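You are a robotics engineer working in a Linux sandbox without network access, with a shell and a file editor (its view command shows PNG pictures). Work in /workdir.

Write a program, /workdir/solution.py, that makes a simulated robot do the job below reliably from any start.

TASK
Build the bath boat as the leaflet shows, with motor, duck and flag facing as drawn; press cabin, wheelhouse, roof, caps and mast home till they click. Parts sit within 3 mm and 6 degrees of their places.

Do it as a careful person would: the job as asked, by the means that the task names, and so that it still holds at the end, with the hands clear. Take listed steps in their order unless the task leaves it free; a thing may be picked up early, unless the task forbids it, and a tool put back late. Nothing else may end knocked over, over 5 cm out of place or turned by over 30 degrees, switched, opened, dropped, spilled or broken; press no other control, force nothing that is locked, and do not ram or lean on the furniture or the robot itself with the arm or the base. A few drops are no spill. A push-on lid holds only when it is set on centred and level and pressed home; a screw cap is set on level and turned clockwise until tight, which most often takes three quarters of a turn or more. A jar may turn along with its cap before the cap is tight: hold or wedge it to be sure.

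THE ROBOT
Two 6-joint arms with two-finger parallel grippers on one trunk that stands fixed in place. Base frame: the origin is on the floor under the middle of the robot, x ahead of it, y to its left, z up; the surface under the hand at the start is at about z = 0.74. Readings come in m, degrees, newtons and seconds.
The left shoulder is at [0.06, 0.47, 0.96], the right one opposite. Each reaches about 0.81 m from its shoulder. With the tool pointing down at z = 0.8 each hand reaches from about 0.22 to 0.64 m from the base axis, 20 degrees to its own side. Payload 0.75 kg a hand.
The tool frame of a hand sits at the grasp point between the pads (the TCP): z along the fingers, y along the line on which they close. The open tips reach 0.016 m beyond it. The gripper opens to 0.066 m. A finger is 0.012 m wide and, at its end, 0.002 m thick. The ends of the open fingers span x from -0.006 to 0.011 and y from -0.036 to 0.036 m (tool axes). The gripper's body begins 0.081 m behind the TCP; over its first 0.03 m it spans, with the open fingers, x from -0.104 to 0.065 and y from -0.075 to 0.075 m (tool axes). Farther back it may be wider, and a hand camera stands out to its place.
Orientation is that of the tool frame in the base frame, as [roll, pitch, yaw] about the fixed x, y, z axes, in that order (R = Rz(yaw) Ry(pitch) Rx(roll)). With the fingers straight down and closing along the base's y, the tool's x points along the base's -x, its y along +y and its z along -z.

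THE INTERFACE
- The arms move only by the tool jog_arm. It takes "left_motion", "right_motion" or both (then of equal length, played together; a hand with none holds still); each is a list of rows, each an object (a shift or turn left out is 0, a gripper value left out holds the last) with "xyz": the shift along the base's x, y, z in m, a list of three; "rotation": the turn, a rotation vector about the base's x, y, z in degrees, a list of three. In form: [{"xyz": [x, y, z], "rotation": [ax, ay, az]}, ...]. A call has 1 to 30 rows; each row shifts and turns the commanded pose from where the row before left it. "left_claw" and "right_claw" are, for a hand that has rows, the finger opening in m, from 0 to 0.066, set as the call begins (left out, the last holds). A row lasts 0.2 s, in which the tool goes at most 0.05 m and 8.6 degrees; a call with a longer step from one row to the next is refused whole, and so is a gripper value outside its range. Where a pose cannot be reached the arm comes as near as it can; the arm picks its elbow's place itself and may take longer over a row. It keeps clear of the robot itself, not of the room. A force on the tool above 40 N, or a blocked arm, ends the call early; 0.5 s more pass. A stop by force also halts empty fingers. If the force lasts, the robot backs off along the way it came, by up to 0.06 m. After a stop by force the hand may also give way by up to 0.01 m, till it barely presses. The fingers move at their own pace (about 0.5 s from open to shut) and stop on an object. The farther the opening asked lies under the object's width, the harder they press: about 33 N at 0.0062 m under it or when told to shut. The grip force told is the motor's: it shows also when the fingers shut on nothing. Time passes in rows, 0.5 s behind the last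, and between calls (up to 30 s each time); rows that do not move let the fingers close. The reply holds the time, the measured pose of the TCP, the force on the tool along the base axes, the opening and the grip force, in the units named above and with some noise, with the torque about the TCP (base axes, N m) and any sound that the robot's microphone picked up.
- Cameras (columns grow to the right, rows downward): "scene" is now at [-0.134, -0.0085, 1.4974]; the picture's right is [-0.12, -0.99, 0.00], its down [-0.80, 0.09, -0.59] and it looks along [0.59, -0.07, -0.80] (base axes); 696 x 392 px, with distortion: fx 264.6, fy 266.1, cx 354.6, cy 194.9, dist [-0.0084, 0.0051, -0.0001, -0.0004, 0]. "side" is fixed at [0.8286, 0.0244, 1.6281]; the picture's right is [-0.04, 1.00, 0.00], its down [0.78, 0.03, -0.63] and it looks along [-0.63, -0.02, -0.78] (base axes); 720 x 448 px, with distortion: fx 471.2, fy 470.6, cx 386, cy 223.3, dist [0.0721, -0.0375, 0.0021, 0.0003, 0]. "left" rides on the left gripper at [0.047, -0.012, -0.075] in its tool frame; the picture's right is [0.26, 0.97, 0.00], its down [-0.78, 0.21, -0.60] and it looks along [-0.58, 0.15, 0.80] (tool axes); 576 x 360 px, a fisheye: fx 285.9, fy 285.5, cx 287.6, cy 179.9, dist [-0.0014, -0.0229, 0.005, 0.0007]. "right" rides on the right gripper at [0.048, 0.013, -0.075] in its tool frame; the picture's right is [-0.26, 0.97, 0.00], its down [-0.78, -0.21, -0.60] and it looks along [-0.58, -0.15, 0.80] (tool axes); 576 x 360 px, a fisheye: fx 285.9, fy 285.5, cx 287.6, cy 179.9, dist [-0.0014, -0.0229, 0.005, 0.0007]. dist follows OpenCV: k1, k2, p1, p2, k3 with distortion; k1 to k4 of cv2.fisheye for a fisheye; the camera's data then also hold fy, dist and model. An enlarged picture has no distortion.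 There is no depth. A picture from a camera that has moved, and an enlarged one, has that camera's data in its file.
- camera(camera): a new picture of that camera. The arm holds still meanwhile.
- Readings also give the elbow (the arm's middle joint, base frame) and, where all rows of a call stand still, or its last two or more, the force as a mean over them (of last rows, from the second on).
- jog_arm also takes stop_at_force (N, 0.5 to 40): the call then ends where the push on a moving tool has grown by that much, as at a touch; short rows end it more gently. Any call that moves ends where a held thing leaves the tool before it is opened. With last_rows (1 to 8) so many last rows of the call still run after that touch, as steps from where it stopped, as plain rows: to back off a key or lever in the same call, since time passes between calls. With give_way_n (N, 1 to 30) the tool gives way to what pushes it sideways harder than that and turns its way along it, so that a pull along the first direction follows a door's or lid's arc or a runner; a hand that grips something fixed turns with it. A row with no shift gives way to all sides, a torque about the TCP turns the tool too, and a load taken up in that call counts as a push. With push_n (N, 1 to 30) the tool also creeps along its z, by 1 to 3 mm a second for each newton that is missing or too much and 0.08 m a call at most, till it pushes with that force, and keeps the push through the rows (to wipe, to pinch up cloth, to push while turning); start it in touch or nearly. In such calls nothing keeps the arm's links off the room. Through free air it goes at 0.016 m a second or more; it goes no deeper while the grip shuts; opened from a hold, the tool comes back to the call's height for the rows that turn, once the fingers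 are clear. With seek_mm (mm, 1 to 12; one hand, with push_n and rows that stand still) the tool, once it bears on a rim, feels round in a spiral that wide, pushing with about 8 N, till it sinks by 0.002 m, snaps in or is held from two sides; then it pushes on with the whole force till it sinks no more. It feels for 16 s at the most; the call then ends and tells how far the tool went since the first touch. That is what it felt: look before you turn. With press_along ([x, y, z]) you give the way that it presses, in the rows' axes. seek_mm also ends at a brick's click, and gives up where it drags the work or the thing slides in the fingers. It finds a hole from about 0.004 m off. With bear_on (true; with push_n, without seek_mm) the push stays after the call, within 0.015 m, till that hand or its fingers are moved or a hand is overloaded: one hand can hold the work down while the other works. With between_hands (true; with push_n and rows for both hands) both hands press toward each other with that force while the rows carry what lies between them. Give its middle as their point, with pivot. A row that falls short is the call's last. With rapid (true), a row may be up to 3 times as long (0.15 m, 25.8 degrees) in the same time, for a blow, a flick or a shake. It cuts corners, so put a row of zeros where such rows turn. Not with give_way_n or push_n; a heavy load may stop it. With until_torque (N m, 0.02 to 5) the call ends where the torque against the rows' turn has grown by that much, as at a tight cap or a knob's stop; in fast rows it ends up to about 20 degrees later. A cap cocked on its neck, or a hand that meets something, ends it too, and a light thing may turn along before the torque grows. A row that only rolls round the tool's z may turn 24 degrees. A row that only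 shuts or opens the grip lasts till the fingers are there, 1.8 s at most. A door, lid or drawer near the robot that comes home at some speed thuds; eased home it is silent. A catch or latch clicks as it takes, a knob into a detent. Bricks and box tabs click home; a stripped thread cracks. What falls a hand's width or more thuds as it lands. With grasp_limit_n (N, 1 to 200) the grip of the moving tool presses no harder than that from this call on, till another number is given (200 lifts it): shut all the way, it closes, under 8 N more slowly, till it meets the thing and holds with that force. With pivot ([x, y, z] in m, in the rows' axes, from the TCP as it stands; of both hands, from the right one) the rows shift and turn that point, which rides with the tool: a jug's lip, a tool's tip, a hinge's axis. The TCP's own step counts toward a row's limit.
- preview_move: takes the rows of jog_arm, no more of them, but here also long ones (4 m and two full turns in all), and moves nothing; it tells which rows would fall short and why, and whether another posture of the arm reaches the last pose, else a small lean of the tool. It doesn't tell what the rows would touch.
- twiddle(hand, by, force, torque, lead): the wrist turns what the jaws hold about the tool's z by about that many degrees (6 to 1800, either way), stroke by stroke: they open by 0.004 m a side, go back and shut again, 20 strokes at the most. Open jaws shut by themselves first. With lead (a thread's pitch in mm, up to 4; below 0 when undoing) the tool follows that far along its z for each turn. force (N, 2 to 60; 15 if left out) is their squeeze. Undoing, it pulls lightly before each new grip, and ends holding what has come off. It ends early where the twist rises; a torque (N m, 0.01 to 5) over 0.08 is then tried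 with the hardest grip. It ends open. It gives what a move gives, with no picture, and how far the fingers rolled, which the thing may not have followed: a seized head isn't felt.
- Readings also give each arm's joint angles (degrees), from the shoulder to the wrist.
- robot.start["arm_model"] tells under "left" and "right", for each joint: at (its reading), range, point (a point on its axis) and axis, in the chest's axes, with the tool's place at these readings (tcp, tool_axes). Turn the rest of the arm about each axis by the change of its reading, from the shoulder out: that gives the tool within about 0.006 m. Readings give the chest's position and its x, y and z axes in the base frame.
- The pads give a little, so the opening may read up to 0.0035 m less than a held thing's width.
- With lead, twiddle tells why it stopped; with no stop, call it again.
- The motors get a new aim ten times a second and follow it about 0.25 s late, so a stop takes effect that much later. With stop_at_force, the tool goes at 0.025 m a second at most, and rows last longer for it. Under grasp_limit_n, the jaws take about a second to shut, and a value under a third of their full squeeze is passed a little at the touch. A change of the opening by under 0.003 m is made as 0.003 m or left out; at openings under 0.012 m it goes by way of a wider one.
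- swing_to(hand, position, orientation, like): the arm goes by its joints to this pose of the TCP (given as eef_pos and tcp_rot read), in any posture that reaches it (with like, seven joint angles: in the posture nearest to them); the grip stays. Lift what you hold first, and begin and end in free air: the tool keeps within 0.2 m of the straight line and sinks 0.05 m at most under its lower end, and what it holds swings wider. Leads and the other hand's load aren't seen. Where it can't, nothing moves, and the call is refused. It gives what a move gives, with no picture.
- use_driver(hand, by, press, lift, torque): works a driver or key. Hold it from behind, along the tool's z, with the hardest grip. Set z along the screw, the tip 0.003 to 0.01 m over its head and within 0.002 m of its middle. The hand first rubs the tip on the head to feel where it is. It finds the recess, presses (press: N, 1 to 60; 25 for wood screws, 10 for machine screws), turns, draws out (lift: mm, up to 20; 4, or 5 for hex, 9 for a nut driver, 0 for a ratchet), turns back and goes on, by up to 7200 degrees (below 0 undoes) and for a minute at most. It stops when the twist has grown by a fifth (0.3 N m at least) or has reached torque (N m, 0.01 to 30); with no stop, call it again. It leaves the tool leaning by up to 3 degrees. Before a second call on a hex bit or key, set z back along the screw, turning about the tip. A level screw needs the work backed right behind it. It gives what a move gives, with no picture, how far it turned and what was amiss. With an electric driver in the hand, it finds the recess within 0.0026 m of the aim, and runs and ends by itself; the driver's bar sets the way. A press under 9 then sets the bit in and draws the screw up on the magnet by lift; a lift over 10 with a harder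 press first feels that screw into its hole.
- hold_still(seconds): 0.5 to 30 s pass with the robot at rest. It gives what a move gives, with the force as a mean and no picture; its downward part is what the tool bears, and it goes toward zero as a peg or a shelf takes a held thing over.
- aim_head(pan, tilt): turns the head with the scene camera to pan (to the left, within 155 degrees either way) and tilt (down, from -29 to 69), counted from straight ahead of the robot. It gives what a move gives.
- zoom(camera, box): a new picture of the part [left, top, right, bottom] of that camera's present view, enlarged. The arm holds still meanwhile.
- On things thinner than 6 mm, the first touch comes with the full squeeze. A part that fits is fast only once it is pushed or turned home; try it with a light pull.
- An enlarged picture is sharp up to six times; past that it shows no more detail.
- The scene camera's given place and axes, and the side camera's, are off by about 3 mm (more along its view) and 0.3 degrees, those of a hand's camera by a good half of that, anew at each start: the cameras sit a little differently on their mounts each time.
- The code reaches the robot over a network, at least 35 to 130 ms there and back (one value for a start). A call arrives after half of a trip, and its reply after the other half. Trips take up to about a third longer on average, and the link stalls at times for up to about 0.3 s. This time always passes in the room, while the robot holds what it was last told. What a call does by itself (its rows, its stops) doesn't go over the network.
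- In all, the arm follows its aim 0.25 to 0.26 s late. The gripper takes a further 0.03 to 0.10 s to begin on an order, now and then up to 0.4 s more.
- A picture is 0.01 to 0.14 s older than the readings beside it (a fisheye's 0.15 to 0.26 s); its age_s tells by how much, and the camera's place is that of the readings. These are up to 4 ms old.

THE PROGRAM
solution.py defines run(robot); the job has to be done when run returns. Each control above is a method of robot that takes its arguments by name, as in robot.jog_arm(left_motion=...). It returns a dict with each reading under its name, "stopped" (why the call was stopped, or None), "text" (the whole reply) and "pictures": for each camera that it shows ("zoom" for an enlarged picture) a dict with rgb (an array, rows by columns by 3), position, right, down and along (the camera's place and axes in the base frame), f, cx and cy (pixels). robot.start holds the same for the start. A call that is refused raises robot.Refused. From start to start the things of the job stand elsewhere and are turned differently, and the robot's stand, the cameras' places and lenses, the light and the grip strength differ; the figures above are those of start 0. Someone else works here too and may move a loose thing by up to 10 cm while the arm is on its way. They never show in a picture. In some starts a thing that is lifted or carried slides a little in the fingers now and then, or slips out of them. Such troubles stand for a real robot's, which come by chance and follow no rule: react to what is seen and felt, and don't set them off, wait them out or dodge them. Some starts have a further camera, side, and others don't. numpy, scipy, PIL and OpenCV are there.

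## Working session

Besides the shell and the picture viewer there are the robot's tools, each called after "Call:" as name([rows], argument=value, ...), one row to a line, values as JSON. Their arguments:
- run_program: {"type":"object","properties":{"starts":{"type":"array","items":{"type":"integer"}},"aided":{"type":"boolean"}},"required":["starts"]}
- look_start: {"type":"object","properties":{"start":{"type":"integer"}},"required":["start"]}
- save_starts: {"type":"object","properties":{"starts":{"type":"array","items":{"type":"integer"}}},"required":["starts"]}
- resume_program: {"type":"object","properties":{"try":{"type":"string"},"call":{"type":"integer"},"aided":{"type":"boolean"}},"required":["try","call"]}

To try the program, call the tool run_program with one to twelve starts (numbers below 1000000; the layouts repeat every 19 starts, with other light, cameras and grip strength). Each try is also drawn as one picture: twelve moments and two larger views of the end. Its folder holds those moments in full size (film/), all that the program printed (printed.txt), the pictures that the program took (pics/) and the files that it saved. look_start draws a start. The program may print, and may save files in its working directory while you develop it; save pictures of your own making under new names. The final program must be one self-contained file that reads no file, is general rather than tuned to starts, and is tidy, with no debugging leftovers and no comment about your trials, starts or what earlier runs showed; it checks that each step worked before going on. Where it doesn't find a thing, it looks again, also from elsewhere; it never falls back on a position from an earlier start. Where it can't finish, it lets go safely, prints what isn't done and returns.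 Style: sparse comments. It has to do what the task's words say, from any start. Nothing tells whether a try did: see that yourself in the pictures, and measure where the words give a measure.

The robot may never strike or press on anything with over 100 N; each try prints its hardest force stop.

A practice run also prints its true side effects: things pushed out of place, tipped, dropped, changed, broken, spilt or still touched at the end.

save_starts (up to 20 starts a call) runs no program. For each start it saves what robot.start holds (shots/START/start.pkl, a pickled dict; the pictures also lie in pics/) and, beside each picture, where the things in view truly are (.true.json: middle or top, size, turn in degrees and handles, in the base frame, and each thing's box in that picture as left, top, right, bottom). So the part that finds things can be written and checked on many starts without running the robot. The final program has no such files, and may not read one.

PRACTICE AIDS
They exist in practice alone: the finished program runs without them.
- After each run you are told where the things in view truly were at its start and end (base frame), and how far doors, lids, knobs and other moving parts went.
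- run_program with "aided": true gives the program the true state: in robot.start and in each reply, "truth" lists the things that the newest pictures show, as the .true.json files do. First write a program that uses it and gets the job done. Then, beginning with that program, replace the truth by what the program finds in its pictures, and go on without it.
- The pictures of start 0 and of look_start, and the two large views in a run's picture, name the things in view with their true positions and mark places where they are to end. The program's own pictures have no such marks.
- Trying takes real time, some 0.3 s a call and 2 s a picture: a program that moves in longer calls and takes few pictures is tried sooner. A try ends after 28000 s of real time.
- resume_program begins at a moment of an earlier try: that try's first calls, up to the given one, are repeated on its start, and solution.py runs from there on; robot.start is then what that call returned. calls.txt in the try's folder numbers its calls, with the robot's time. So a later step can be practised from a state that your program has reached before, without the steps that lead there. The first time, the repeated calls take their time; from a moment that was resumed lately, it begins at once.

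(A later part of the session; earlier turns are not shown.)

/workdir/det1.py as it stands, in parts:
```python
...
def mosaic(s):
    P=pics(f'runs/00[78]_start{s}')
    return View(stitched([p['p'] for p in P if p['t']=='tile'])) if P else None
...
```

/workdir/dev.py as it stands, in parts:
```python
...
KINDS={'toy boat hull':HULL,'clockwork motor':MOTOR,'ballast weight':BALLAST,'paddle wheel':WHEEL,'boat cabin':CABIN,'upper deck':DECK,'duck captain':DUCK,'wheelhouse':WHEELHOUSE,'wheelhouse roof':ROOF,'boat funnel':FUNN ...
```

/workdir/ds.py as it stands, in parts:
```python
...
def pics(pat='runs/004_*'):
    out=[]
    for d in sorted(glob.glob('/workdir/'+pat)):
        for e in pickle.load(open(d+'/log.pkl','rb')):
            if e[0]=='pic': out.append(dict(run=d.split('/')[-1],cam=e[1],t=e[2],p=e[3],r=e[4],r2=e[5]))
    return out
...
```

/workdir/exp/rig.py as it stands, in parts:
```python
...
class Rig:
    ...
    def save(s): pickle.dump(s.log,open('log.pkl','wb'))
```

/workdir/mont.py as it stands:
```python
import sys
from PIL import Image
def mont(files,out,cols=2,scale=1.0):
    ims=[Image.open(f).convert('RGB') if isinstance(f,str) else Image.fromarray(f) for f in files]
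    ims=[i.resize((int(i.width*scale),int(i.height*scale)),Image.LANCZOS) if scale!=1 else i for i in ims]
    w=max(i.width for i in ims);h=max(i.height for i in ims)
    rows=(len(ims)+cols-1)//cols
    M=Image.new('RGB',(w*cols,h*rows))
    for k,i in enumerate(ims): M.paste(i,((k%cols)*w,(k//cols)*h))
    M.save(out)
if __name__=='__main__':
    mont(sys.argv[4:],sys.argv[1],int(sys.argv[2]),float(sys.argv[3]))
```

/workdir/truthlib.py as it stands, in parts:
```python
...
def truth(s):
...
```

```bash
cd /workdir; cat src/d_view.py src/e_fit.py src/f_find.py src/k_kin.py
```

```text
# ---------------------------------------------------------------- seeing

def spread(counts):
    """For runs of these lengths: which run each item is in, and its place in that run."""
    run = np.repeat(np.arange(len(counts)), counts)
    return run, np.arange(len(run)) - np.repeat(np.cumsum(counts) - counts, counts)


class View:
    """An undistorted picture, and the pose of its camera (x right, y down, z ahead)."""

    def __init__(self, picture, T=None, gain=None):
        self.rgb = np.asarray(picture["rgb"])
        self.f = float(picture["f"])
        self.centre = np.array([picture["cx"], picture["cy"]], float) - 0.5
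        self.size = np.array(self.rgb.shape[1::-1])
        self.T = camera_pose(picture) if T is None else T
        self.gain = gain or exposure_gain(self.rgb)
        self.smooth = cv2.GaussianBlur(self.rgb.astype(np.float32), (0, 0), 0.8) * self.gain
        self.cache = {}

    def reduced(self, k):
        k = max(1, int(k))
        if k > 1 and k not in self.cache:
            w, h = self.size // k
            cx, cy = (self.centre + 0.5) / k
            rgb = cv2.resize(self.rgb[:h * k, :w * k], (w, h), interpolation=cv2.INTER_AREA)
            self.cache[k] = View(dict(rgb=rgb, f=self.f / k, cx=cx, cy=cy), self.T, self.gain)
        view = self.cache.get(k, self)
        view.T = self.T
        return view

    def bins(self):
        if "bins" not in self.cache:
            self.cache["bins"] = colour_bin(self.smooth)
        return self.cache["bins"]

    def project(self, P):
        P = (P - self.T[:3, 3]) @ self.T[:3, :3]
        return P[..., :2] / np.maximum(P[..., 2:], 1e-3) * self.f + self.centre, P[..., 2]

    def ray(self, uv):
        d = (np.asarray(uv, float) - self.centre) / self.f
        return np.concatenate([d, np.ones_like(d[..., :1])], -1) @ self.T[:3, :3].T

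    def on_plane(self, uv, z):
        d = self.ray(uv)
        return self.T[:3, 3] + d * ((z - self.T[2, 3]) / np.minimum(d[..., 2:], -1e-3))

    def holds(self, uv, border=0):
        return np.all((uv >= border) & (uv <= self.size - 1 - border), axis=-1)

    def sample(self, image, uv):
        return cv2.remap(image, uv.astype(np.float32), None, cv2.INTER_LINEAR,
                         borderMode=cv2.BORDER_REPLICATE)

    def grain(self):
        """Edge direction at each pixel as a doubled angle, fading out where the edge is faint."""
        if "grain" not in self.cache:
            gx, gy = (cv2.Sobel(self.smooth, cv2.CV_32F, *d, scale=1 / 8) for d in ((1, 0), (0, 1)))
            terms = np.dstack([(gx * gx - gy * gy).sum(2), 2 * (gx * gy).sum(2), (gx * gx + gy * gy).sum(2)])
            terms = cv2.GaussianBlur(terms, (0, 0), 0.7)
            self.cache["grain"] = (terms[..., 0] + 1j * terms[..., 1]) / (terms[..., 2] + 6 * self.noise() ** 2 + 4)
        return self.cache["grain"]

    def noise(self):
        if "noise" not in self.cache:
            rows = self.smooth[::max(1, self.size[1] // 40)]
            step = np.linalg.norm(rows[:, 2:] - rows[:, :-2], axis=2) / 2
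            self.cache["noise"] = max(0.3, float(np.percentile(step, 40)))
        return self.cache["noise"]


def camera_pose(picture):
    axes = np.array([picture["right"], picture["down"], picture["along"]]).T
    return pose(picture["position"], Rotation.from_matrix(axes).as_matrix())


def stitched(tiles):
    """One picture from enlargements of the same camera's view."""
    f = np.mean([t["f"] for t in tiles])
    spans = [(np.array([[0, 0], t["rgb"].shape[1::-1]]) - [t["cx"], t["cy"]]) * f / t["f"] for t in tiles]
    corner = np.floor(np.min(spans, (0, 1)))
    rgb = np.zeros((*np.ceil(np.max(spans, (0, 1)) - corner).astype(int)[::-1], 3), np.uint8)
    for tile, span in zip(tiles, spans):
        (x0, y0), (x1, y1) = np.round(span - corner).astype(int)
        k = tile["f"] / f
        start = (corner + [x0, y0] + 0.5) * k + [tile["cx"], tile["cy"]] - 0.5
        rgb[y0:y1, x0:x1] = cv2.warpAffine(tile["rgb"], np.c_[np.eye(2) * k, start], (x1 - x0, y1 - y0), None,
                                           cv2.INTER_CUBIC | cv2.WARP_INVERSE_MAP, cv2.BORDER_REPLICATE)
    return dict(tiles[0], rgb=rgb, f=f, cx=-corner[0], cy=-corner[1])


class Drawing:
    """What a view would show of these (shape, pose) bodies, round the first `own` of them."""

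    def __init__(self, view, bodies, own=1, limit=300):
        self.view, self.bodies, self.own = view, bodies, own
        self.seen = [view.project(apply(T, s.points)) for s, T in bodies]
        self.front = [s.normals @ apply(inv(T), view.T[:3, 3]) > s.offsets + 1e-7 for s, T in bodies]
        uv = np.vstack([uv for uv, _ in self.seen[:own]])
        self.corner = np.clip(np.floor(uv.min(0)) - 6, 0, view.size - 2)
        extent = np.clip(np.ceil(uv.max(0)) + 6, self.corner + 2, view.size) - self.corner
        self.scale = min(2.0, limit / math.sqrt(extent.prod()))
        self.w, self.h = (extent * self.scale).astype(int) + 1
        parts = []
        for k, ((s, _), (uv, z), front) in enumerate(zip(bodies, self.seen, self.front)):
            faces = np.flatnonzero(front & (z[s.quads].min(1) > 0.004))
            parts.append(((uv[s.quads[faces]] - self.corner) * self.scale, 1 / z[s.quads[faces]],
                          np.full(len(faces), k), s.patches[faces] + 1000 * k, s.colours[faces]))
        uv, near, body, patch, colour = (np.concatenate(p) for p in zip(*parts))
        self.face, self.near = self.rasterise(uv, near)
        self.body, self.patch, self.colour = (np.r_[a, -1] for a in (body, patch, colour))

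    def rasterise(self, uv, near):
        x, y = uv[..., 0], uv[..., 1]
        ax, ay, an = (v[:, 2] - v[:, 0] for v in (x, y, near))
        bx, by, bn = (v[:, 3] - v[:, 1] for v in (x, y, near))
        det = ax * by - ay * bx
        top = np.clip(np.ceil(y.min(1)), 0, self.h).astype(int)
        rows = np.clip(np.floor(y.max(1)) + 1, 0, self.h).astype(int) - top
        f, row = spread(np.where((np.abs(det) > 1e-6) & (x.max(1) >= 0) & (x.min(1) < self.w), rows, 0))
        row = row + top[f]
        x0, y0, x1, y1 = x[f], y[f], np.roll(x, -1, 1)[f], np.roll(y, -1, 1)[f]
        t = (row[:, None] - y0) / np.where(y1 == y0, 1e-12, y1 - y0)
        cut, crosses = x0 + t * (x1 - x0), (t >= 0) & (t <= 1)
        left = np.clip(np.ceil(np.where(crosses, cut, 1e9).min(1)), 0, self.w).astype(int)
        right = np.clip(np.floor(np.where(crosses, cut, -1e9).max(1)) + 1, 0, self.w).astype(int)
        per_x, per_y = (an * by - ay * bn)[f] / det[f], (ax * bn - an * bx)[f] / det[f]
        start = near[f, 0] + per_x * (left - x0[:, 0]) + per_y * (row - y0[:, 0])
        span, i = spread(np.maximum(right - left, 0))
        keys = (((start[span] + per_x[span] * i) * 1e6).astype(np.int64) << 16) + (f + 1)[span]
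        depth = np.zeros(self.h * self.w, np.int64)
        np.maximum.at(depth, (row * self.w + left)[span] + i, keys)
        depth = depth.reshape(self.h, self.w)
        return (depth & 0xFFFF) - 1, (depth >> 16) / 1e6

    def at(self, uv):
        x, y = np.moveaxis(np.round((uv - self.corner) * self.scale).astype(int), -1, 0)
        x, y = np.clip(x, 0, self.w - 1), np.clip(y, 0, self.h - 1)
        return self.face[y, x], 1 / np.maximum(self.near[y, x], 1e-3)

    def inside(self, count):
        """Evenly spread pixels of the own bodies, and their paints."""
        body = self.body[self.face]
        y, x = np.nonzero((body >= 0) & (body < self.own))
        pick = (np.arange(min(count, len(x))) * (0.618034 if len(x) > count else 1 / max(1, len(x))) % 1 * len(x)).astype(int)
        uv = np.c_[x[pick], y[pick]] / self.scale + self.corner
        return np.minimum(np.round(uv).astype(int), self.view.size - 1), self.colour[self.face[y[pick], x[pick]]]

    def outline(self, count=400):
        """Evenly spaced points on the visible creases and contours."""
        found = []
        for k in range(self.own):
            (s, T), (uv, z), front = self.bodies[k], self.seen[k], self.front[k]
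            a, b, f, g = s.edges.T
            e = np.flatnonzero(((s.creased & (front[f] | front[g])) | (front[f] != front[g]))
                               & (np.minimum(z[a], z[b]) > 0.01))
            found.append((apply(T, s.points[a[e]]), apply(T, s.points[b[e]]), uv[b[e]] - uv[a[e]],
                          np.full(len(e), k), e, s.patches[s.edges[e, 2:]] + 1000 * k))
        A, B, run, body, edge, beside = (np.concatenate(p) for p in zip(*found))
        lengths = np.linalg.norm(run, axis=1)
        ends = np.cumsum(lengths)
        marks = np.arange(0.3, lengths.sum(), max(1.0, lengths.sum() / (5 * count)))
        e = np.searchsorted(ends, marks)
        t = 1 - (ends[e] - marks) / lengths[e]
        P = A[e] + t[:, None] * (B[e] - A[e])
        uv, z = self.view.project(P)
        across = run[e][:, ::-1] * [1, -1] / lengths[e, None]
        pixel = max(1.0, 1 / self.scale)
        face, depth = self.at(uv[:, None] + across[:, None] * (pixel * np.array([-1.1, 1.1, -3.5, 3.5]))[:, None])
        slack = 0.0002 + 3 * pixel * z / self.view.f
        patch, behind = self.patch[face[:, :2]], (depth[:, :2] - z[:, None]) / slack[:, None]
        mine = (patch[:, :, None] == beside[e, None]).any(2) & (np.abs(behind) < 1 + 0.004 / slack[:, None])
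        ok = self.view.holds(uv, 3) & (patch[:, 0] != patch[:, 1]) & (mine | (behind > -1.5)).all(1)
        ok &= (mine | ((np.abs(behind) < 1) & (self.body[face[:, :2]] == body[e, None]))).any(1)
        ok &= ((self.colour[face] != HAND) | (self.body[face] < self.own)).all(1)
        keep = np.flatnonzero(ok)
        keep = keep[np.linspace(0, len(keep) - 1, min(count, len(keep))).astype(int)]
        e = e[keep]
        return Outline(P[keep], unit(B[e] - A[e]), self.colour[face[keep, 2:]], body[e], edge[e], t[keep],
                       patch[keep] == self.patch[face[keep, 2:]])


class Outline:
    def __init__(self, P, along, colours, body, edge, t, alone):
        self.P, self.along, self.colours, self.body = P, along, colours, body
        self.edge, self.t, self.alone = edge, t, alone

    def locate(self, view, T=np.eye(4)):
        P = apply(T, self.P)
        uv, z = view.project(P)
        run = unit(view.project(P + 1e-4 * self.along @ T[:3, :3].T)[0] - uv)
        return P, uv, z, run[:, ::-1] * [1, -1]


def edge_candidates(view, uv, across, reach, colours=None, keep=4):
    """The likeliest edges along each point's normal: their offsets in pixels and their weights."""
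    steps = np.arange(-reach - 3, reach + 4, dtype=float)
    line = uv[:, None] + across[:, None] * steps[:, None]
    side = across[:, None, ::-1] * [1.3, -1.3]
    a, b = view.sample(view.smooth, line + side), view.sample(view.smooth, line - side)
    profile = (a + b + view.sample(view.smooth, line)) / 3
    rise = np.linalg.norm(profile[:, 2:] - profile[:, :-2], axis=2) / 2
    drift = np.linalg.norm((a - b)[:, 1:-1], axis=2) / 2.6
    before, here, after = rise[:, 1:-3], rise[:, 2:-2], rise[:, 3:-1]
    floor = 2.2 * view.noise() + 0.5
    weight = here ** 2 / (here ** 2 + floor ** 2) * (here / (here + 6)) ** 0.5
    weight *= (here ** 2 / (here ** 2 + drift[:, 2:-2] ** 2 + 1e-6)) ** 4
    weight *= (here >= before) & (here > after) & view.holds(line[:, 3:-3], 1)
    if colours is not None:
        weight *= colour_agreement(view, line, colours)
    offset = steps[3:-3] + 0.5 * (before - after) / np.minimum(before - 2 * here + after, -1e-6)
    best = np.argsort(-weight, 1)[:, :keep]
    weight = np.take_along_axis(weight, best, 1)
    return np.where(weight > 0, np.take_along_axis(offset, best, 1), 0), weight


def sensitivity(view, P, uv, z, across, pivot):
    """Pixels along each normal per shift and turn of the bodies about the pivot."""
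    n = np.c_[across, -(across * (uv - view.centre)).sum(1) / view.f] * (view.f / z)[:, None]
    n = n @ view.T[:3, :3].T
    return np.c_[n, np.cross(P - pivot, n)]


def best_shift(view, bodies, others, reach):
    """The shift in the picture, within reach pixels, at which edges and paints suit these bodies best.

    Returns its score and the bodies turned about the camera to lie there."""
    drawing = Drawing(view, bodies + others, len(bodies), 70)
    outline = drawing.outline(90)
    if len(outline.P) < 15:
        return -9.0, bodies
    _, uv, _, across = outline.locate(view)
    spots, paints = drawing.inside(70)
    steps = np.arange(-reach, reach + 1)

    def around(image, uv):
        x, y = (np.clip(np.round(uv[:, k, None]).astype(int) + steps, 0, view.size[k] - 1) for k in (0, 1))
        return image.take(y[:, :, None] * view.size[0] + x[:, None, :])

    doubled = (across[:, 0] - 1j * across[:, 1]) ** 2
    score = np.einsum("nyx,n->yx", around(view.grain(), uv), doubled.astype(np.complex64)).real / len(uv)
    score += PAINT_WEIGHT * colour_odds().take(around(view.bins(), spots) + paints[:, None, None] * BINS ** 3).mean(0)
    y, x = np.unravel_index(score.argmax(), score.shape)
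    M = about(view.T[:3, 3] / MM, align(view.ray(uv.mean(0)), view.ray(uv.mean(0) + steps[[x, y]])))
    return float(score.max()), [(s, M @ T) for s, T in bodies]


class Fit:
    """Moves a group of bodies, as one, until their outline lies on the picture's edges.

    doubt is how far off they may be: a covariance of three shifts and three turns about the first one's middle."""

    def __init__(self, view, bodies, doubt, others=(), reach=8, guess=None, count=300):
        self.start, self.others = bodies, list(others)
        self.pivot = middle(*bodies[0])
        self.prior = np.linalg.inv(doubt)
        self.change, self.information = np.zeros(6), np.zeros((6, 6))
        self.edges, self.paint, self.length = 0.0, -4.0, 0
        if guess is not None:
            shape, T = bodies[0]
            self.change = np.r_[middle(shape, guess) - self.pivot, gap(T, guess)[3:]]
        rounds = [(view.reduced(k), 5, count // 2) for k in (8, 4, 4, 2) if reach > 3.5 * k]
        rounds += [(view, r, count) for r in (6, 3)[reach < 5:]]
        if all(self.step(*r) for r in rounds):
            spots, paints = self.drawing.inside(1500)
            self.paint = float(colour_odds()[paints, view.bins()[spots[:, 1], spots[:, 0]]].mean())

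    @property
    def score(self):
        return self.edges + PAINT_WEIGHT * self.paint

    @property
    def bodies(self):
        M = pose(self.pivot + self.change[:3], rot(self.change[3:])) @ pose(-self.pivot)
        return [(s, M @ T) for s, T in self.start]

    @property
    def T(self):
        return self.bodies[0][1]

    def step(self, view, reach, count):
        self.drawing = Drawing(view, self.bodies + self.others, len(self.start), 130 if reach > 4 else 260)
        self.outline = o = self.drawing.outline(count)
        self.length = len(o.P)
        if self.length < 12:
            self.edges = 0.0
            return False
        P, uv, z, across = o.locate(view)
        offset, weight = edge_candidates(view, uv, across, reach, o.colours)
        J = sensitivity(view, P, uv, z, across, self.pivot + self.change[:3])
        trust = np.where(o.alone.all(1), 1.0, 0.5) * min(1.0, 60 / len(P))
        x = np.zeros(6)
        for blur in np.geomspace(reach * 0.55, max(0.6, reach * 0.13), 9):
            near = weight * np.exp(-0.5 * ((offset - (J @ x)[:, None]) / blur) ** 2)
            total = near.sum(1) + 1e-9
            target = (near * offset).sum(1) / total
            w = trust * total / (total + 0.12) / blur ** 2
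            self.information = J.T @ (J * w[:, None])
            x = np.linalg.solve(self.information + self.prior, J.T @ (w * target) - self.prior @ self.change)
        self.change = np.r_[self.change[:3] + x[:3], rotvec(rot(x[3:]) @ rot(self.change[3:]))]
        self.J, self.weights, self.residual = J, w, target - J @ x
        matched = (weight * np.exp(-0.5 * ((offset - (J @ x)[:, None]) / 0.9) ** 2)).max(1)
        plain = np.where(o.colours[:, 0] == o.colours[:, 1], 0.5, 1.0) * trust
        self.edges = float(matched @ plain / plain.sum())
        return True


# ---------------------------------------------------------------- finding things

TABLE = 0.74


def doubts(shift, rise, tilt, turn):
    return np.diag(np.square([shift * MM, shift * MM, rise * MM, tilt * DEG, tilt * DEG, turn * DEG]))


def likely_places(view, kind, others, allowed, count):
    """Spots on the table where there is much of the kind's paint and edges that nothing known explains."""
    pixel = view.project(view.on_plane(view.size / 2, TABLE))[1] / view.f
    size = np.cbrt(np.prod(kind.shape.high - kind.shape.low) * max(1.0, kind.shape.radius / 0.05))
    small = view.reduced(np.clip(size / pixel / 12, 1, 8))
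    grid = np.dstack(np.meshgrid(*(np.arange(n) for n in small.size)))
    places = small.on_plane(grid, TABLE + 0.015)
    covered, lined = np.zeros((2, *grid.shape[:2]), np.uint8)
    for shape, T in others:
        uv = small.project(apply(T, shape.points))[0].clip(-5000, 5000).round().astype(np.int32)
        if shape is BOARD.shape:
            cv2.polylines(lined, list(uv[shape.quads]), True, 1, 3)
        else:
            for quad in uv[shape.quads]:
                cv2.fillConvexPoly(covered, quad, 1)
    free = allowed(places) & (cv2.dilate(covered, np.ones((3, 3))) == 0)
    interest = np.maximum(colour_odds()[kind.paint][small.bins()], -0.3)
    if kind.shape.radius < 0.1:
        interest += 1.5 * np.abs(small.grain()) * (lined == 0)
    width = size / pixel * small.f / view.f
    interest = cv2.GaussianBlur(np.where(free, interest, -0.3), (0, 0), width * 0.35)
    peaks = np.flatnonzero((interest == cv2.dilate(interest, np.ones((int(width * 0.7) | 1,) * 2))) & (interest > 0))
    return places.reshape(-1, 3)[peaks[np.argsort(-interest.ravel()[peaks])[:count]]]


def lying_poses(kind, place):
    shape = kind.shape
    for down in kind.rests:
        turns = kind.folds if abs(down[2]) > 0.99 else 1
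        for yaw in np.arange(0, 359 / turns, 6 if shape.radius > 0.1 else 15):
            R = rz(yaw * DEG) @ align(down, -EZ)
            height = -((shape.convex - shape.middle) @ R[2]).min()
            yield pose([*place[:2], TABLE + 0.004 + height] - R @ shape.middle, R)


def best_twin(view, kind, fit, doubt, others, margin=0.0):
    """The fit, or that of a pose that looks nearly the same if the picture clearly prefers it."""
    rivals = [Fit(view, [(kind.shape, fit.T @ turn)], doubt, others, 6) for turn in kind.twins]
    rival = max(rivals, key=lambda f: f.score, default=fit)
    return rival if rival.score > fit.score + margin else fit


def fit_near(view, kind, place, others):
    """The best fit of a kind, lying in any way, round a place."""
    shape = kind.shape
    uv, z = view.project(place)
    radius = shape.radius * view.f / z
    others = [(s, T) for s, T in others if s is STAND or s in FINGERS.values()
              or (s is not BOARD.shape and norm(middle(s, T) - place) < s.radius + 1.5 * shape.radius + 0.02)]
    small = view.reduced(radius / (30 if shape.radius > 0.04 else 19))
    guesses = sorted((best_shift(small, [(shape, T)], others, 13) for T in lying_poses(kind, place)), key=lambda g: -g[0])
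    doubt = doubts(20, 4, 0.5 if shape.radius > 0.1 else 15, 15)
    fits = [Fit(view, bodies, doubt, others, 4 * view.f / small.f + 4, count=200) for _, bodies in guesses[:5]]
    fit = max(fits, key=lambda f: f.score)
    fit = Fit(view, fit.bodies, doubt, others, 8)
    return best_twin(view, kind, fit, doubt, others)


def find(view, kind, others, allowed, count=5):
    """The best fit of a kind among the allowed places."""
    best = None
    for place in likely_places(view, kind, others, allowed, count):
        fit = fit_near(view, kind, place, others)
        if best is None or fit.score > best.score:
            best = fit
        if best.score > 9:
            break
    return best

class Kinematics:
    """Closed-form model of one arm: waist, shoulder, elbow and a three-axis wrist."""

    def __init__(self, model, chest):
        used = [0, 1, 3, 4, 5, 6]
        points = np.array(model["point"])[used]
        self.shoulder = points[1] + np.round(chest, 3)
        side = float(np.sign(model["axis"][0][2]))
        self.signs = np.array([side, 1, 1, side, 1, side])
        limits = np.radians(np.array(model["range"])[used]) * self.signs[:, None]
        self.low, self.high = limits.min(1), limits.max(1)
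        upper = points[2] - points[1]
        self.upper = norm(upper)
        out = rz(side * model["at"][0] * DEG) @ EX
        self.crook = math.atan2(upper @ out, upper[2]) - model["at"][1] * DEG
        self.fore = norm(points[4] - points[2])
        self.hand = norm(np.array(model["tcp"]) - points[4])

    def chain(self, q):
        R0 = rz(q[0])
        R2 = R0 @ ry(q[1] + q[2])
        R3 = R2 @ rz(q[3])
        R = R3 @ ry(q[4]) @ rz(q[5])
        elbow = self.shoulder + self.upper * (R0 @ ry(q[1] + self.crook))[:, 2]
        wrist = elbow + self.fore * R2[:, 2]
        axes = np.array([EZ, R0[:, 1], R0[:, 1], R2[:, 2], R3[:, 1], R[:, 2]])
        points = np.array([self.shoulder, self.shoulder, elbow, wrist, wrist, wrist])
        return pose(wrist + self.hand * R[:, 2], R), axes, points

    def forward(self, q):
        return self.chain(q)[0]

    def jacobian(self, q):
        T, axes, points = self.chain(q)
        return np.vstack([np.cross(axes, T[:3, 3] - points).T, axes.T])

    def stretch(self, T):
        return norm(T[:3, 3] - self.hand * T[:3, 2] - self.shoulder)

    def inverse(self, T, near=None, margin=0.0):
        """Joint angles for a tool pose, or None; with near, those that continue from it."""
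        w = T[:3, 3] - self.hand * T[:3, 2] - self.shoulder
        d = norm(w)
        c = (d * d - self.upper ** 2 - self.fore ** 2) / (2 * self.upper * self.fore)
        if abs(c) >= 1:
            return None
        bend = math.acos(c)
        lean = math.atan2(math.hypot(w[0], w[1]), w[2])
        lean -= math.atan2(self.fore * math.sin(bend), self.upper + self.fore * c)
        q = [math.atan2(w[1], w[0]), lean - self.crook, bend + self.crook]
        W = (rz(q[0]) @ ry(q[1] + q[2])).T @ T[:3, :3]
        q += [math.atan2(W[1, 2], W[0, 2]), math.acos(min(1, W[2, 2])), math.atan2(W[2, 1], -W[2, 0])]
        q = np.array(q)
        if near is not None:
            other = q + [0, 0, 0, math.pi, -2 * q[4], math.pi]
            return min((near + wrap(v - near) for v in (q, other)), key=lambda v: norm(v - near))
        return q if np.all((q > self.low + margin) & (q < self.high - margin)) else None
```

```bash
cd /workdir; cat dev.py ds.py det1.py truthlib.py; cat exp/rig.py exp/survey.py
```

```text
import os,sys,pickle,time,json,glob
from PIL import Image
for _f in sorted(glob.glob('/workdir/src/*.py')): exec(compile(open(_f).read(),_f,'exec'))
from mont import mont
np.set_printoptions(precision=2,suppress=True,linewidth=200)
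def overlay(view,outs,size=420,pad=12,box=None,cols=((0,255,255),(255,0,255),(0,255,0),(255,255,0)),r=6):
    uvs=[view.project(o.P)[0] if hasattr(o,'P') else o for o in outs]
    al=np.vstack(uvs)
    if len(al)==0: al=np.array([[0,0],view.size])
    lo,hi=(al.min(0)-pad,al.max(0)+pad) if box is None else (np.array(box[:2]),np.array(box[2:]))
    c=(lo+hi)/2;a=(hi-lo).max()/2;s=size/(2*a)
    im=cv2.warpAffine(view.rgb,np.array([[s,0,-s*(c[0]-a)],[0,s,-s*(c[1]-a)]]),(size,size),flags=cv2.INTER_CUBIC)
    for k,uv in enumerate(uvs):
        for p in (uv-(c-a))*s:
            cv2.circle(im,(int(p[0]*16),int(p[1]*16)),r,cols[k%len(cols)],-1,cv2.LINE_AA,4)
    return im
def label(im,t):
    im=np.ascontiguousarray(im)
    cv2.putText(im,t,(3,13),0,0.45,(0,0,0),3);cv2.putText(im,t,(3,13),0,0.45,(255,255,255),1);return im
KINDS={'toy boat hull':HULL,'clockwork motor':MOTOR,'ballast weight':BALLAST,'paddle wheel':WHEEL,'boat cabin':CABIN,'upper deck':DECK,'duck captain':DUCK,'wheelhouse':WHEELHOUSE,'wheelhouse roof':ROOF,'boat funnel':FUNNEL,'funnel cap':CAP,'toy life ring':RING,'flag mast':MAST,'boat parts board':BOARD,'boat trim board':BOARD}
import pickle,glob
def pics(pat='runs/004_*'):
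    out=[]
    for d in sorted(glob.glob('/workdir/'+pat)):
        for e in pickle.load(open(d+'/log.pkl','rb')):
            if e[0]=='pic': out.append(dict(run=d.split('/')[-1],cam=e[1],t=e[2],p=e[3],r=e[4],r2=e[5]))
    return out
import numpy as np,cv2
def boxof(p):
    tr=p['r2']['truth']
    if isinstance(tr,dict): tr=tr.get('things',tr)
    c=[t for t in tr if t['name']==p['t']['name']]
    if not c: return None
    t=min(c,key=lambda t:np.linalg.norm(np.array(t['centre'])-p['t']['centre']))
    return t
def crop(p,size=300,m=0.62):
    t=boxof(p)
    if t is None: return None
    b=t.get('box') or list(t['boxes'].values())[0]
    cx,cy=(b[0]+b[2])/2,(b[1]+b[3])/2; a=max(b[2]-b[0],b[3]-b[1])*m
    s=size/(2*a)
    return cv2.warpAffine(p['p']['rgb'],np.array([[s,0,-s*(cx-a)],[0,s,-s*(cy-a)]]),(size,size),flags=cv2.INTER_CUBIC)
def crop(p,size=300,m=0.62):
    q=p['p'];t=p['t']
    v=np.array([q['right'],q['down'],q['along']])@(np.array(t['centre'])-q['position'])
    cx=q['cx']+q['f']*v[0]/v[2];cy=q['cy']+q['f']*v[1]/v[2]
    a=q['f']*(max(t['size'])*0.7+0.012)/v[2]
    s=size/(2*a)
    return cv2.warpAffine(q['rgb'],np.array([[s,0,-s*(cx-a)],[0,s,-s*(cy-a)]]),(size,size),flags=cv2.INTER_CUBIC)
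from scipy.spatial.transform import Rotation as _R
def readpose(r,h):
    T=np.eye(4);T[:3,3]=r[h+'_eef_pos'];T[:3,:3]=_R.from_euler('xyz',r[h+'_tcp_rot'],degrees=True).as_matrix();return T
from dev import *
from ds import pics
from truthlib import truth
def mosaic(s):
    P=pics(f'runs/00[78]_start{s}')
    return View(stitched([p['p'] for p in P if p['t']=='tile'])) if P else None
if __name__=='__main__':
  for s in map(int,sys.argv[1:]):
    v=mosaic(s)
    if v is None: continue
    tr=truth(s);others=[(STAND,np.eye(4))];ims=[]
    allowed=lambda P:(P[...,0]>0.17)&(P[...,0]<0.68)&(np.abs(P[...,1])<0.62)
    print(s,'gain',round(v.gain,2),v.size)
    for kind in(HULL,BOARD,BOARD,DECK,WHEEL,CABIN,ROOF,MOTOR,RING,CAP,CAP,FUNNEL,FUNNEL,MAST,WHEELHOUSE,DUCK,BALLAST):
        t0=time.time()
        C=[np.array(t['centre']) for t in tr if KINDS[t['name']] is kind]
        fits=[fit_near(v,kind,p,others) for p in likely_places(v,kind,others,allowed,3)]
        f=max(fits,key=lambda f:f.score)
        d=lambda f:min(norm((middle(kind.shape,f.T)-c)[:2]) for c in C)*1000
        print(f'  {kind.name:12}{time.time()-t0:.1f}s',' | '.join(f'{"*" if g is f else ""}{g.edges:.2f} {g.paint:.1f} d{d(g):.0f}' for g in fits))
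        others.append((kind.shape,f.T));ims.append(label(overlay(v,[f.outline],200,r=1),f'{kind.name} {f.score:.2f}'))
    mont(ims,f'/tmp/d{s}.png',9)
import json,glob
def truth(s):
    rows=[];seen=set()
    for f in sorted(glob.glob(f'/workdir/shots/{s}/pics/*.true.json')):
        for t in json.load(open(f))['things']:
            k=(t['name'],tuple(t['centre']))
            if k in seen: continue
            seen.add(k); rows.append(t)
    return rows

import pickle, time
from PIL import Image
class Rig:
    def __init__(s,robot):
        s.robot=robot; s.r=robot.start
        s.kin={h:Kinematics(s.r['arm_model'][h],s.r['chest position']) for h in('left','right')}
        s.cmd={h:s.read(h) for h in s.kin}
        s.log=[]; s.n=0
    def read(s,h):
        return pose(s.r[h+'_eef_pos'],Rotation.from_euler('xyz',s.r[h+'_tcp_rot'],degrees=True).as_matrix())
    def q(s,h):
        return s.kin[h].inverse(s.read(h),np.radians(np.delete(s.r[h+'_joint angles'],2))*s.kin[h].signs)
    def play(s,h,poses,**k):
        for i in range(0,len(poses),30):
            rows=[]
            for T in poses[i:i+30]:
                d=gap(s.cmd[h],T); s.cmd[h]=T
                rows.append({'xyz':d[:3].tolist(),'rotation':np.degrees(d[3:]).tolist()})
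            s.r=s.robot.jog_arm(**{h+'_motion':rows},**k)
            s.log.append(('jog',h,s.cmd[h],rows,k,{a:b for a,b in s.r.items() if a!='pictures'}))
            if s.r['stopped']: print('stopped',s.r['stopped']); s.cmd[h]=s.read(h); return False
        return True
    def line(s,h,T,step=0.04,**k):
        A=s.cmd[h]; d=gap(A,T); n=int(max(1,np.ceil(norm(d[:3])/step),np.ceil(norm(d[3:])/(8*DEG))))
        return s.play(h,[moved(A,d*(i+1)/n) for i in range(n)],**k)
    def joint(s,h,T,**k):
        K=s.kin[h]; q0=K.inverse(s.cmd[h],s.q(h)); q1=K.inverse(T)
        n=1
        while 1:
            P=[s.cmd[h]]+[K.forward(q0+(q1-q0)*(i+1)/n) for i in range(n)]
            G=[gap(a,b) for a,b in zip(P,P[1:])]
            if max(max(norm(g[:3])/0.047,norm(g[3:])/(8.3*DEG)) for g in G)<1: break
            n+=1
        return s.play(h,P[1:],**k)
    def shot(s,cam,box=None,tag=None,h=None):
        r=s.robot.zoom(camera=cam,box=box) if box is not None else s.robot.camera(camera=cam)
        p=r['pictures']['zoom' if box is not None else cam]
        s.log.append(('pic',cam,tag,p,{a:b for a,b in s.r.items() if a!='pictures'},{a:b for a,b in r.items() if a!='pictures'}))
        return p
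    def save(s): pickle.dump(s.log,open('log.pkl','wb'))
def run(robot):
    g=Rig(robot)
    try: main(g,robot)
    finally: g.save()
def main(g,robot):
    down=np.diag([-1.,1,-1])
    park={'left':pose([0.25,0.46,1.08],down),'right':pose([0.25,-0.46,1.08],down)}
    for h in park:
        g.line(h,shifted(g.cmd[h],[0,0,max(0,1.05-g.cmd[h][2,3])])); g.joint(h,park[h])
    robot.aim_head(pan=0,tilt=52)
    p=g.shot('scene',None,'whole')
    try: g.shot('side',None,'side')
    except Exception as e: pass
    C=np.array([p['right'],p['down'],p['along']])
    def box(pts):
        v=(np.array(pts)-p['position'])@C.T;uv=v[:,:2]/v[:,2:]*p['f']+[p['cx'],p['cy']]
        return uv.min(0),uv.max(0)
    H,W=p['rgb'].shape[:2];w,h=W//6,H//6
    lo,hi=box([[x,y,z] for x in(0.18,0.72) for y in(-.62,.62) for z in(.74,.8)])
    for y in np.linspace(lo[1],hi[1]-h,int(np.ceil((hi[1]-lo[1]-h)/(h-3)))+1):
        for x in np.linspace(max(0,lo[0]),min(W,hi[0])-w,int(np.ceil((min(W,hi[0])-max(0,lo[0])-w)/(w-3)))+1):
            g.shot('scene',[int(x),int(y),int(x)+w,int(y)+h],'tile')
    lo,hi=box([[x,y,z] for x in(0.6,0.75) for y in(-.25,.25) for z in(.74,1.02)])
    g.shot('scene',[int(lo[0]),int(max(0,lo[1])),int(hi[0]),int(hi[1])],'leaflet')
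    for h in park: g.shot(h,[108,0,468,360],'fingers')
```

```bash
cd /workdir; export OMP_NUM_THREADS=1 OPENBLAS_NUM_THREADS=1; cat > t.py <<'E'
from det1 import *
for s in (0,):
    v=mosaic(s); Image.fromarray(v.rgb).save('/tmp/m0.png'); print(v.size)
    for t in truth(s): print(t['name'],np.round(t['centre'],3),np.round(t['size'],3),t.get('yaw'),t.get('tilt'))
P=pics('runs/007_start0')
Image.fromarray([p for p in P if p['t']=='leaflet'][0]['p']['rgb']).save('/tmp/leaf.png')
E
python t.py; cat exp/ctl.py | head -80
```

```text
[2652  804]
toy boat hull [ 0.43 -0.02  0.76] [0.25 0.08 0.05] 97.0 0
ballast weight [0.38 0.17 0.76] [0.02 0.02 0.03] -109.0 0
clockwork motor [0.3  0.2  0.76] [0.03 0.02 0.03] -26.0 0
paddle wheel [0.44 0.46 0.77] [0.05 0.07 0.05] 146.0 118
upper deck [0.23 0.32 0.76] [0.12 0.06 0.02] -91.0 0
duck captain [0.43 0.3  0.76] [0.02 0.02 0.03] 144.0 0
boat funnel [ 0.37 -0.29  0.77] [0.02 0.02 0.04] -28.0 0
boat funnel [ 0.41 -0.49  0.75] [0.02 0.02 0.04] 168.0 90
toy life ring [ 0.25 -0.46  0.75] [0.04 0.04 0.01] 162.0 0
boat cabin [0.31 0.31 0.78] [0.11 0.06 0.08] -81.0 90
wheelhouse [0.43 0.2  0.77] [0.03 0.03 0.04] -44.0 90
wheelhouse roof [ 0.27 -0.23  0.76] [0.04 0.04 0.01] 166.0 0
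funnel cap [ 0.42 -0.2   0.75] [0.02 0.02 0.01] -83.0 26
funnel cap [ 0.46 -0.3   0.75] [0.02 0.02 0.01] 78.0 0
flag mast [ 0.36 -0.39  0.75] [0.04 0.02 0.09] 106.0 90
boat parts board [0.32 0.27 0.75] [0.25 0.27 0.01] -91.0 0


class Ctl:
    def __init__(s,g,h):
        s.g,s.h,s.K=g,h,g.kin[h]
        s.sag=np.zeros(6);s.slack=np.array([.3,.4,.5,.5,.5,.5])*DEG
        s.last=np.zeros(6);s.edge=np.zeros(6)
    def step(s,T,tol=np.array([.015,.02,.025,.06,.06,.1])*DEG,rows=1,pad=0,**k):
        g,h,K=s.g,s.h,s.K
        q=g.q(h);want=K.inverse(T,q);order=K.inverse(g.cmd[h],q)
        way=np.sign(want-q)*(np.abs(want-q)>tol)
        new=np.where(way!=0,want+s.sag+way*s.slack,q+s.sag+np.clip(order-q-s.sag,-.6*s.slack,.6*s.slack))
        first=np.where(way!=0,q+s.sag+way*s.slack,new)
        n=max(rows,int(np.ceil(max(norm(gap(K.forward(first),K.forward(new))[:3])/0.025,np.abs(new-first).max()/(4*DEG)))))
        g.play(h,[K.forward(first+(new-first)*(i+1)/n) for i in range(n)]+[K.forward(new)]*pad,**k)
        q1=g.q(h);lag=new-q1
        went=(q1-q)*way>np.minimum(0.6*np.abs(want-q),0.04*DEG)
        turned=went&(s.last==-way)
        s.slack=np.where(turned,np.clip(0.4*s.slack+0.6*way*(lag-s.edge)/2,0.05*DEG,1.5*DEG),s.slack)
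        s.sag=np.where(went,lag-way*s.slack,s.sag+way*(np.abs(want-q)+0.05*DEG))
        s.last=np.where(went,way,s.last);s.edge=np.where(went,lag,s.edge)
        e=gap(g.read(h),T)
        g.log.append(('ctl',h,q,want,q1,lag,way,s.sag.copy(),s.slack.copy(),e,g.r['time_s']))
        return e
def tiles(g):
    p=g.robot.camera(camera='scene')['pictures']['scene']
    g.log.append(('pic','scene','whole',p,{},{}))
    C=np.array([p['right'],p['down'],p['along']])
    pts=np.array([[x,y,z] for x in(0.2,0.68) for y in(-.62,.62) for z in(.74,.8)])
    v=(pts-p['position'])@C.T;uv=v[:,:2]/v[:,2:]*p['f']+[p['cx'],p['cy']]
    lo,hi=uv.min(0),uv.max(0)
    for y in np.arange(lo[1],hi[1],62):
        for x in np.arange(max(0,lo[0]),hi[0],113):
            x=min(x,696-116)
            g.shot('scene',[int(x),int(y),int(x)+116,int(y)+65],'tile')
def run(robot):
    g=Rig(robot)
    try: main(g,robot)
    finally: g.save()
def main(g,robot):
    things=robot.start['truth']
    if isinstance(things,dict): things=things['things']
    down=np.diag([-1.,1,-1])
    park={'left':pose([0.25,0.5,1.08],down),'right':pose([0.25,-0.5,1.08],down)}
    for h in park:
        g.line(h,shifted(g.cmd[h],[0,0,max(0,1.05-g.cmd[h][2,3])])); g.joint(h,park[h])
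    robot.aim_head(pan=0,tilt=52)
    tiles(g)
    hull=[t for t in things if 'hull' in t['name']][0]
    c=np.array(hull['centre'])
    rng=np.random.default_rng(int(c[0]*1000))
    for h,sg in(('left',1),('right',-1)):
        K=g.kin[h];C=Ctl(g,h)
        for rep in range(3):
            for _ in range(500):
                R=rz(rng.uniform(-3,3))@rot(np.r_[rng.normal(0,0.25,2),0])@down
                T=pose(c+R@[0.045,0,-0.09]+[0,0,0.03],R)
                if all(K.inverse(X,margin=.1) is not None and K.stretch(X)<0.585 for X in(T,shifted(T,[0,0,-.04]))) and (T[:3,3]-0.2*R[:,2])[0]<0.45: break
            else: continue
            g.joint(h,shifted(T,[0,0,0.03]))
            C.last[:]=0
            for i in range(6): C.step(T)
            g.shot(h,[108,0,468,360],hull)
            g.r=robot.hold_still(seconds=4);g.log.append(('hold',h,gap(g.read(h),T)))
            for k in range(5):
                T=moved(T,np.r_[rng.normal(0,.001,3),rng.normal(0,.5*DEG,3)])
                for i in range(3): C.step(T)
                g.shot(h,[108,0,468,360],hull)
            for k in range(8):
                T=shifted(T,[0,0,-0.004]);C.step(T)
                if k%2: g.shot(h,[108,0,468,360],hull)
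            g.line(h,shifted(g.cmd[h],[0,0,0.08]))
        T=pose([0.33,sg*0.2,0.95],rz(-sg*1.2)@down)
        g.joint(h,T)
        for w in(0.066,0.045,0.022,0.0):
            g.play(h,[T,T],**{h+'_claw':w})
            g.shot(h,[108,0,468,360],('fingers',w))
        g.play(h,[T,T],**{h+'_claw':0.04})
        for R in(rz(-sg*90*DEG)@ry(90*DEG),rz(-sg*90*DEG)@ry(90*DEG)@rz(90*DEG),down,rz(90*DEG)@down):
            T=pose([0.35,sg*0.1,1.0],R)
```

View /tmp/m0.png

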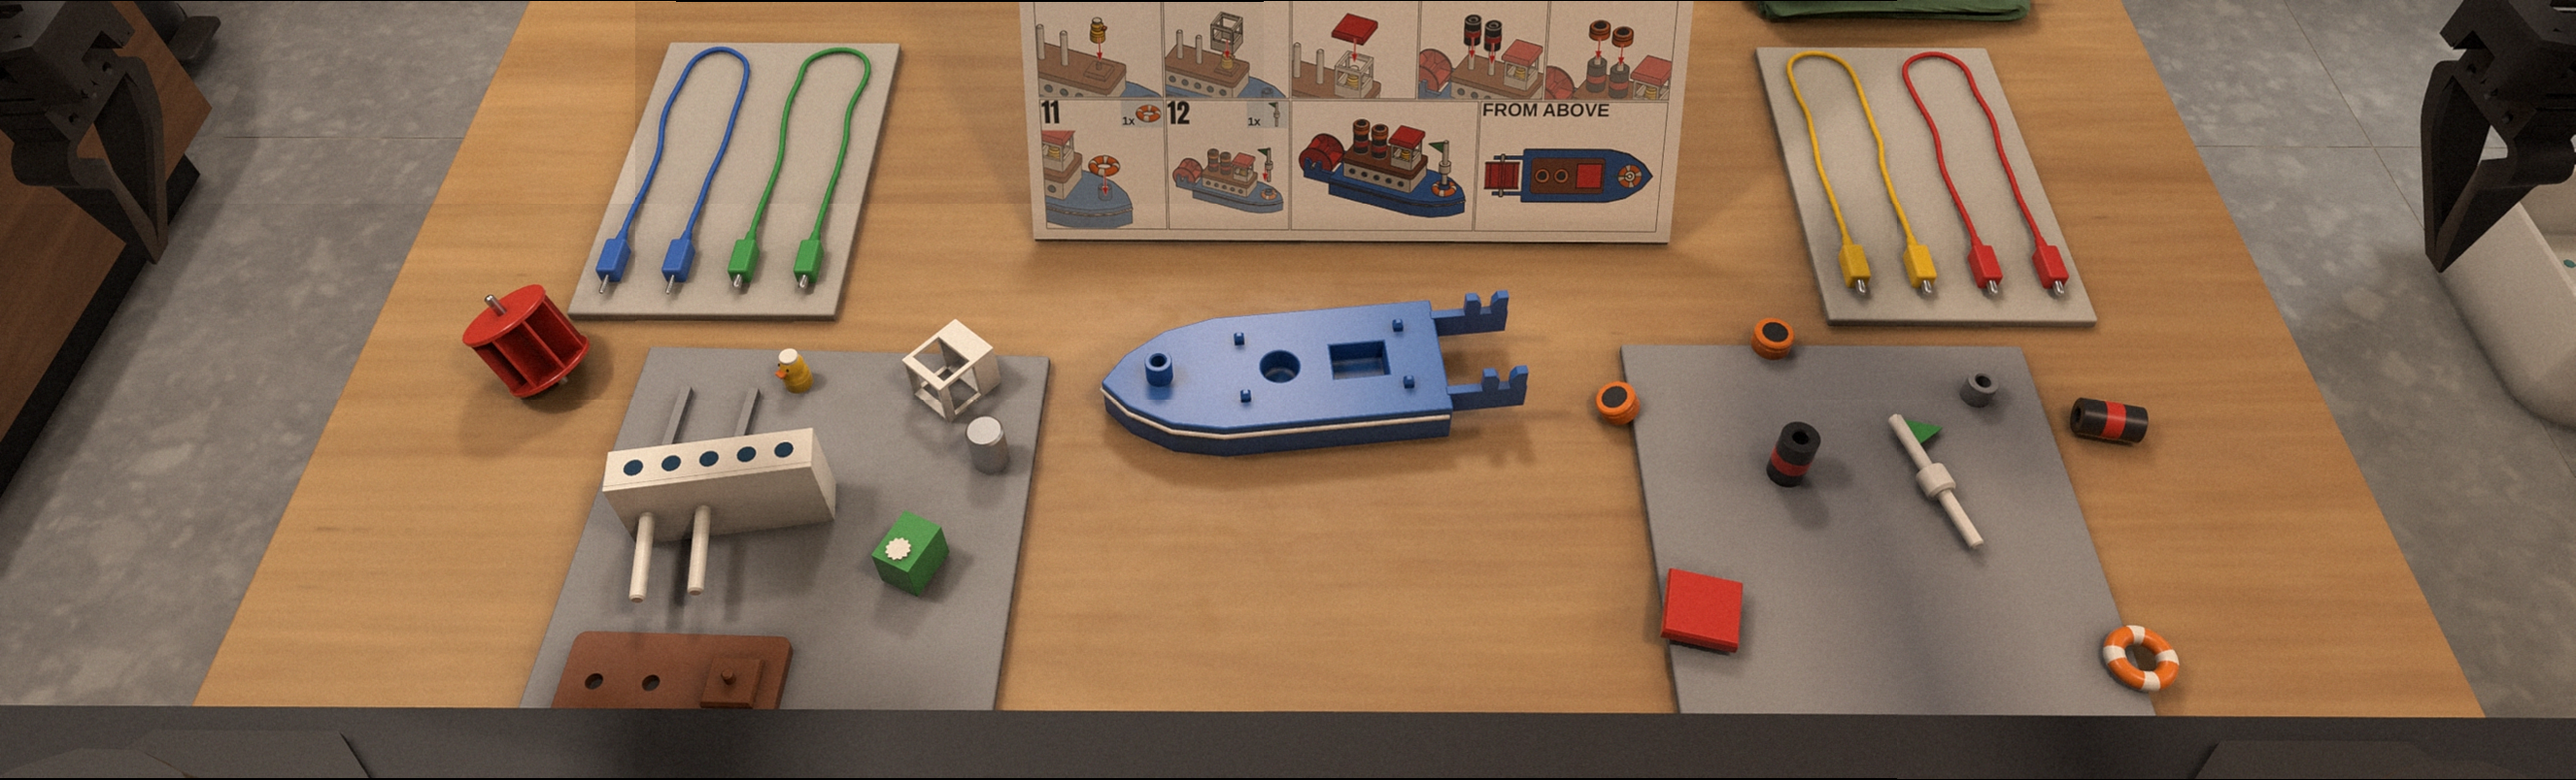

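View /tmp/leaf.png

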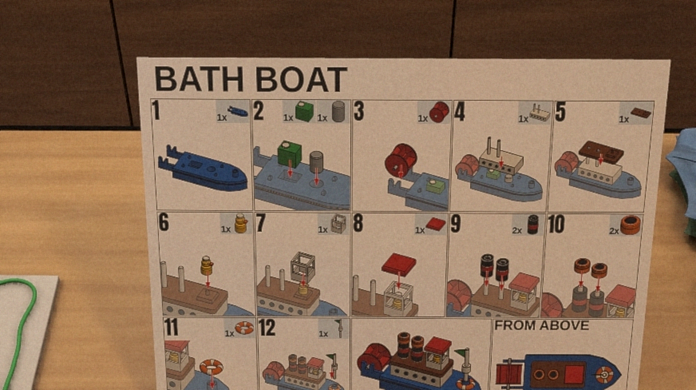

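```bash
cd /workdir; export OMP_NUM_THREADS=1 OPENBLAS_NUM_THREADS=1; cat > t.py <<'E'
from dev import *
from truthlib import truth
for s in range(19):
    tr=truth(s)
    B=[t for t in tr if 'board' in t['name'] and 'boat' in t['name']]
    bx=np.mean([b['centre'][0] for b in B])
    P=np.array([t['centre'] for t in tr if t['name'] in KINDS and 'board' not in t['name']])
    H=[t for t in tr if 'hull' in t['name']][0]
    print(s,[np.round(b['centre'][:2],3).tolist() for b in B],'dx',np.round([(P[:,0]-bx).min(),(P[:,0]-bx).max()],3),'y',np.round([P[:,1].min(),P[:,1].max()],3),'hull',np.round(H['centre'][:2],3),H['yaw'],set(t['name'] for t in tr)-set(KINDS))
E
python t.py
```

```text
0 [[0.322, 0.273]] dx [-0.09  0.14] y [-0.49  0.46] hull [ 0.43 -0.02] 97.0 set()
1 [[0.418, 0.293]] dx [-0.09  0.15] y [-0.45  0.35] hull [ 0.5  -0.05] 120.0 set()
2 [[0.363, 0.226]] dx [-0.1   0.14] y [-0.48  0.35] hull [ 0.43 -0.13] 162.0 set()
3 [[0.372, -0.293]] dx [-0.09  0.14] y [-0.42  0.48] hull [0.47 0.05] -104.0 set()
4 [[0.38, -0.385]] dx [-0.11  0.12] y [-0.5  0.3] hull [ 0.42 -0.09] -150.0 set()
5 [[0.426, 0.317]] dx [-0.1   0.18] y [-0.43  0.39] hull [0.45 0.01] -126.0 set()
6 [[0.37, 0.344]] dx [-0.09  0.15] y [-0.41  0.41] hull [0.41 0.03] 105.0 set()
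7 [[0.309, 0.321]] dx [-0.09  0.12] y [-0.4   0.38] hull [0.37 0.02] -85.0 set()
8 [[0.378, -0.239]] dx [-0.1   0.13] y [-0.37  0.5 ] hull [0.41 0.07] 110.0 set()
9 [[0.364, 0.217]] dx [-0.11  0.16] y [-0.54  0.36] hull [ 0.41 -0.03] -9.0 set()
10 [[0.412, 0.321]] dx [-0.1   0.12] y [-0.43  0.48] hull [0.46 0.04] 115.0 set()
11 [[0.38, 0.225]] dx [-0.1   0.15] y [-0.52  0.4 ] hull [ 0.41 -0.05] 171.0 set()
12 [[0.366, 0.339]] dx [-0.09  0.13] y [-0.4   0.41] hull [0.47 0.02] 101.0 set()
13 [[0.321, -0.388]] dx [-0.1   0.12] y [-0.48  0.3 ] hull [ 0.34 -0.08] -104.0 set()
14 [[0.324, 0.214]] dx [-0.1   0.14] y [-0.51  0.38] hull [ 0.41 -0.09] 78.0 set()
15 [[0.323, 0.373]] dx [-0.09  0.17] y [-0.36  0.44] hull [0.34 0.02] 159.0 set()
16 [[0.315, -0.446]] dx [-0.09  0.14] y [-0.53  0.31] hull [ 0.43 -0.12] 74.0 set()
17 [[0.43, -0.285]] dx [-0.1   0.16] y [-0.45  0.44] hull [0.46 0.02] 1.0 set()
18 [[0.319, -0.331]] dx [-0.09  0.15] y [-0.46  0.39] hull [ 0.43 -0.05] -124.0 set()
```

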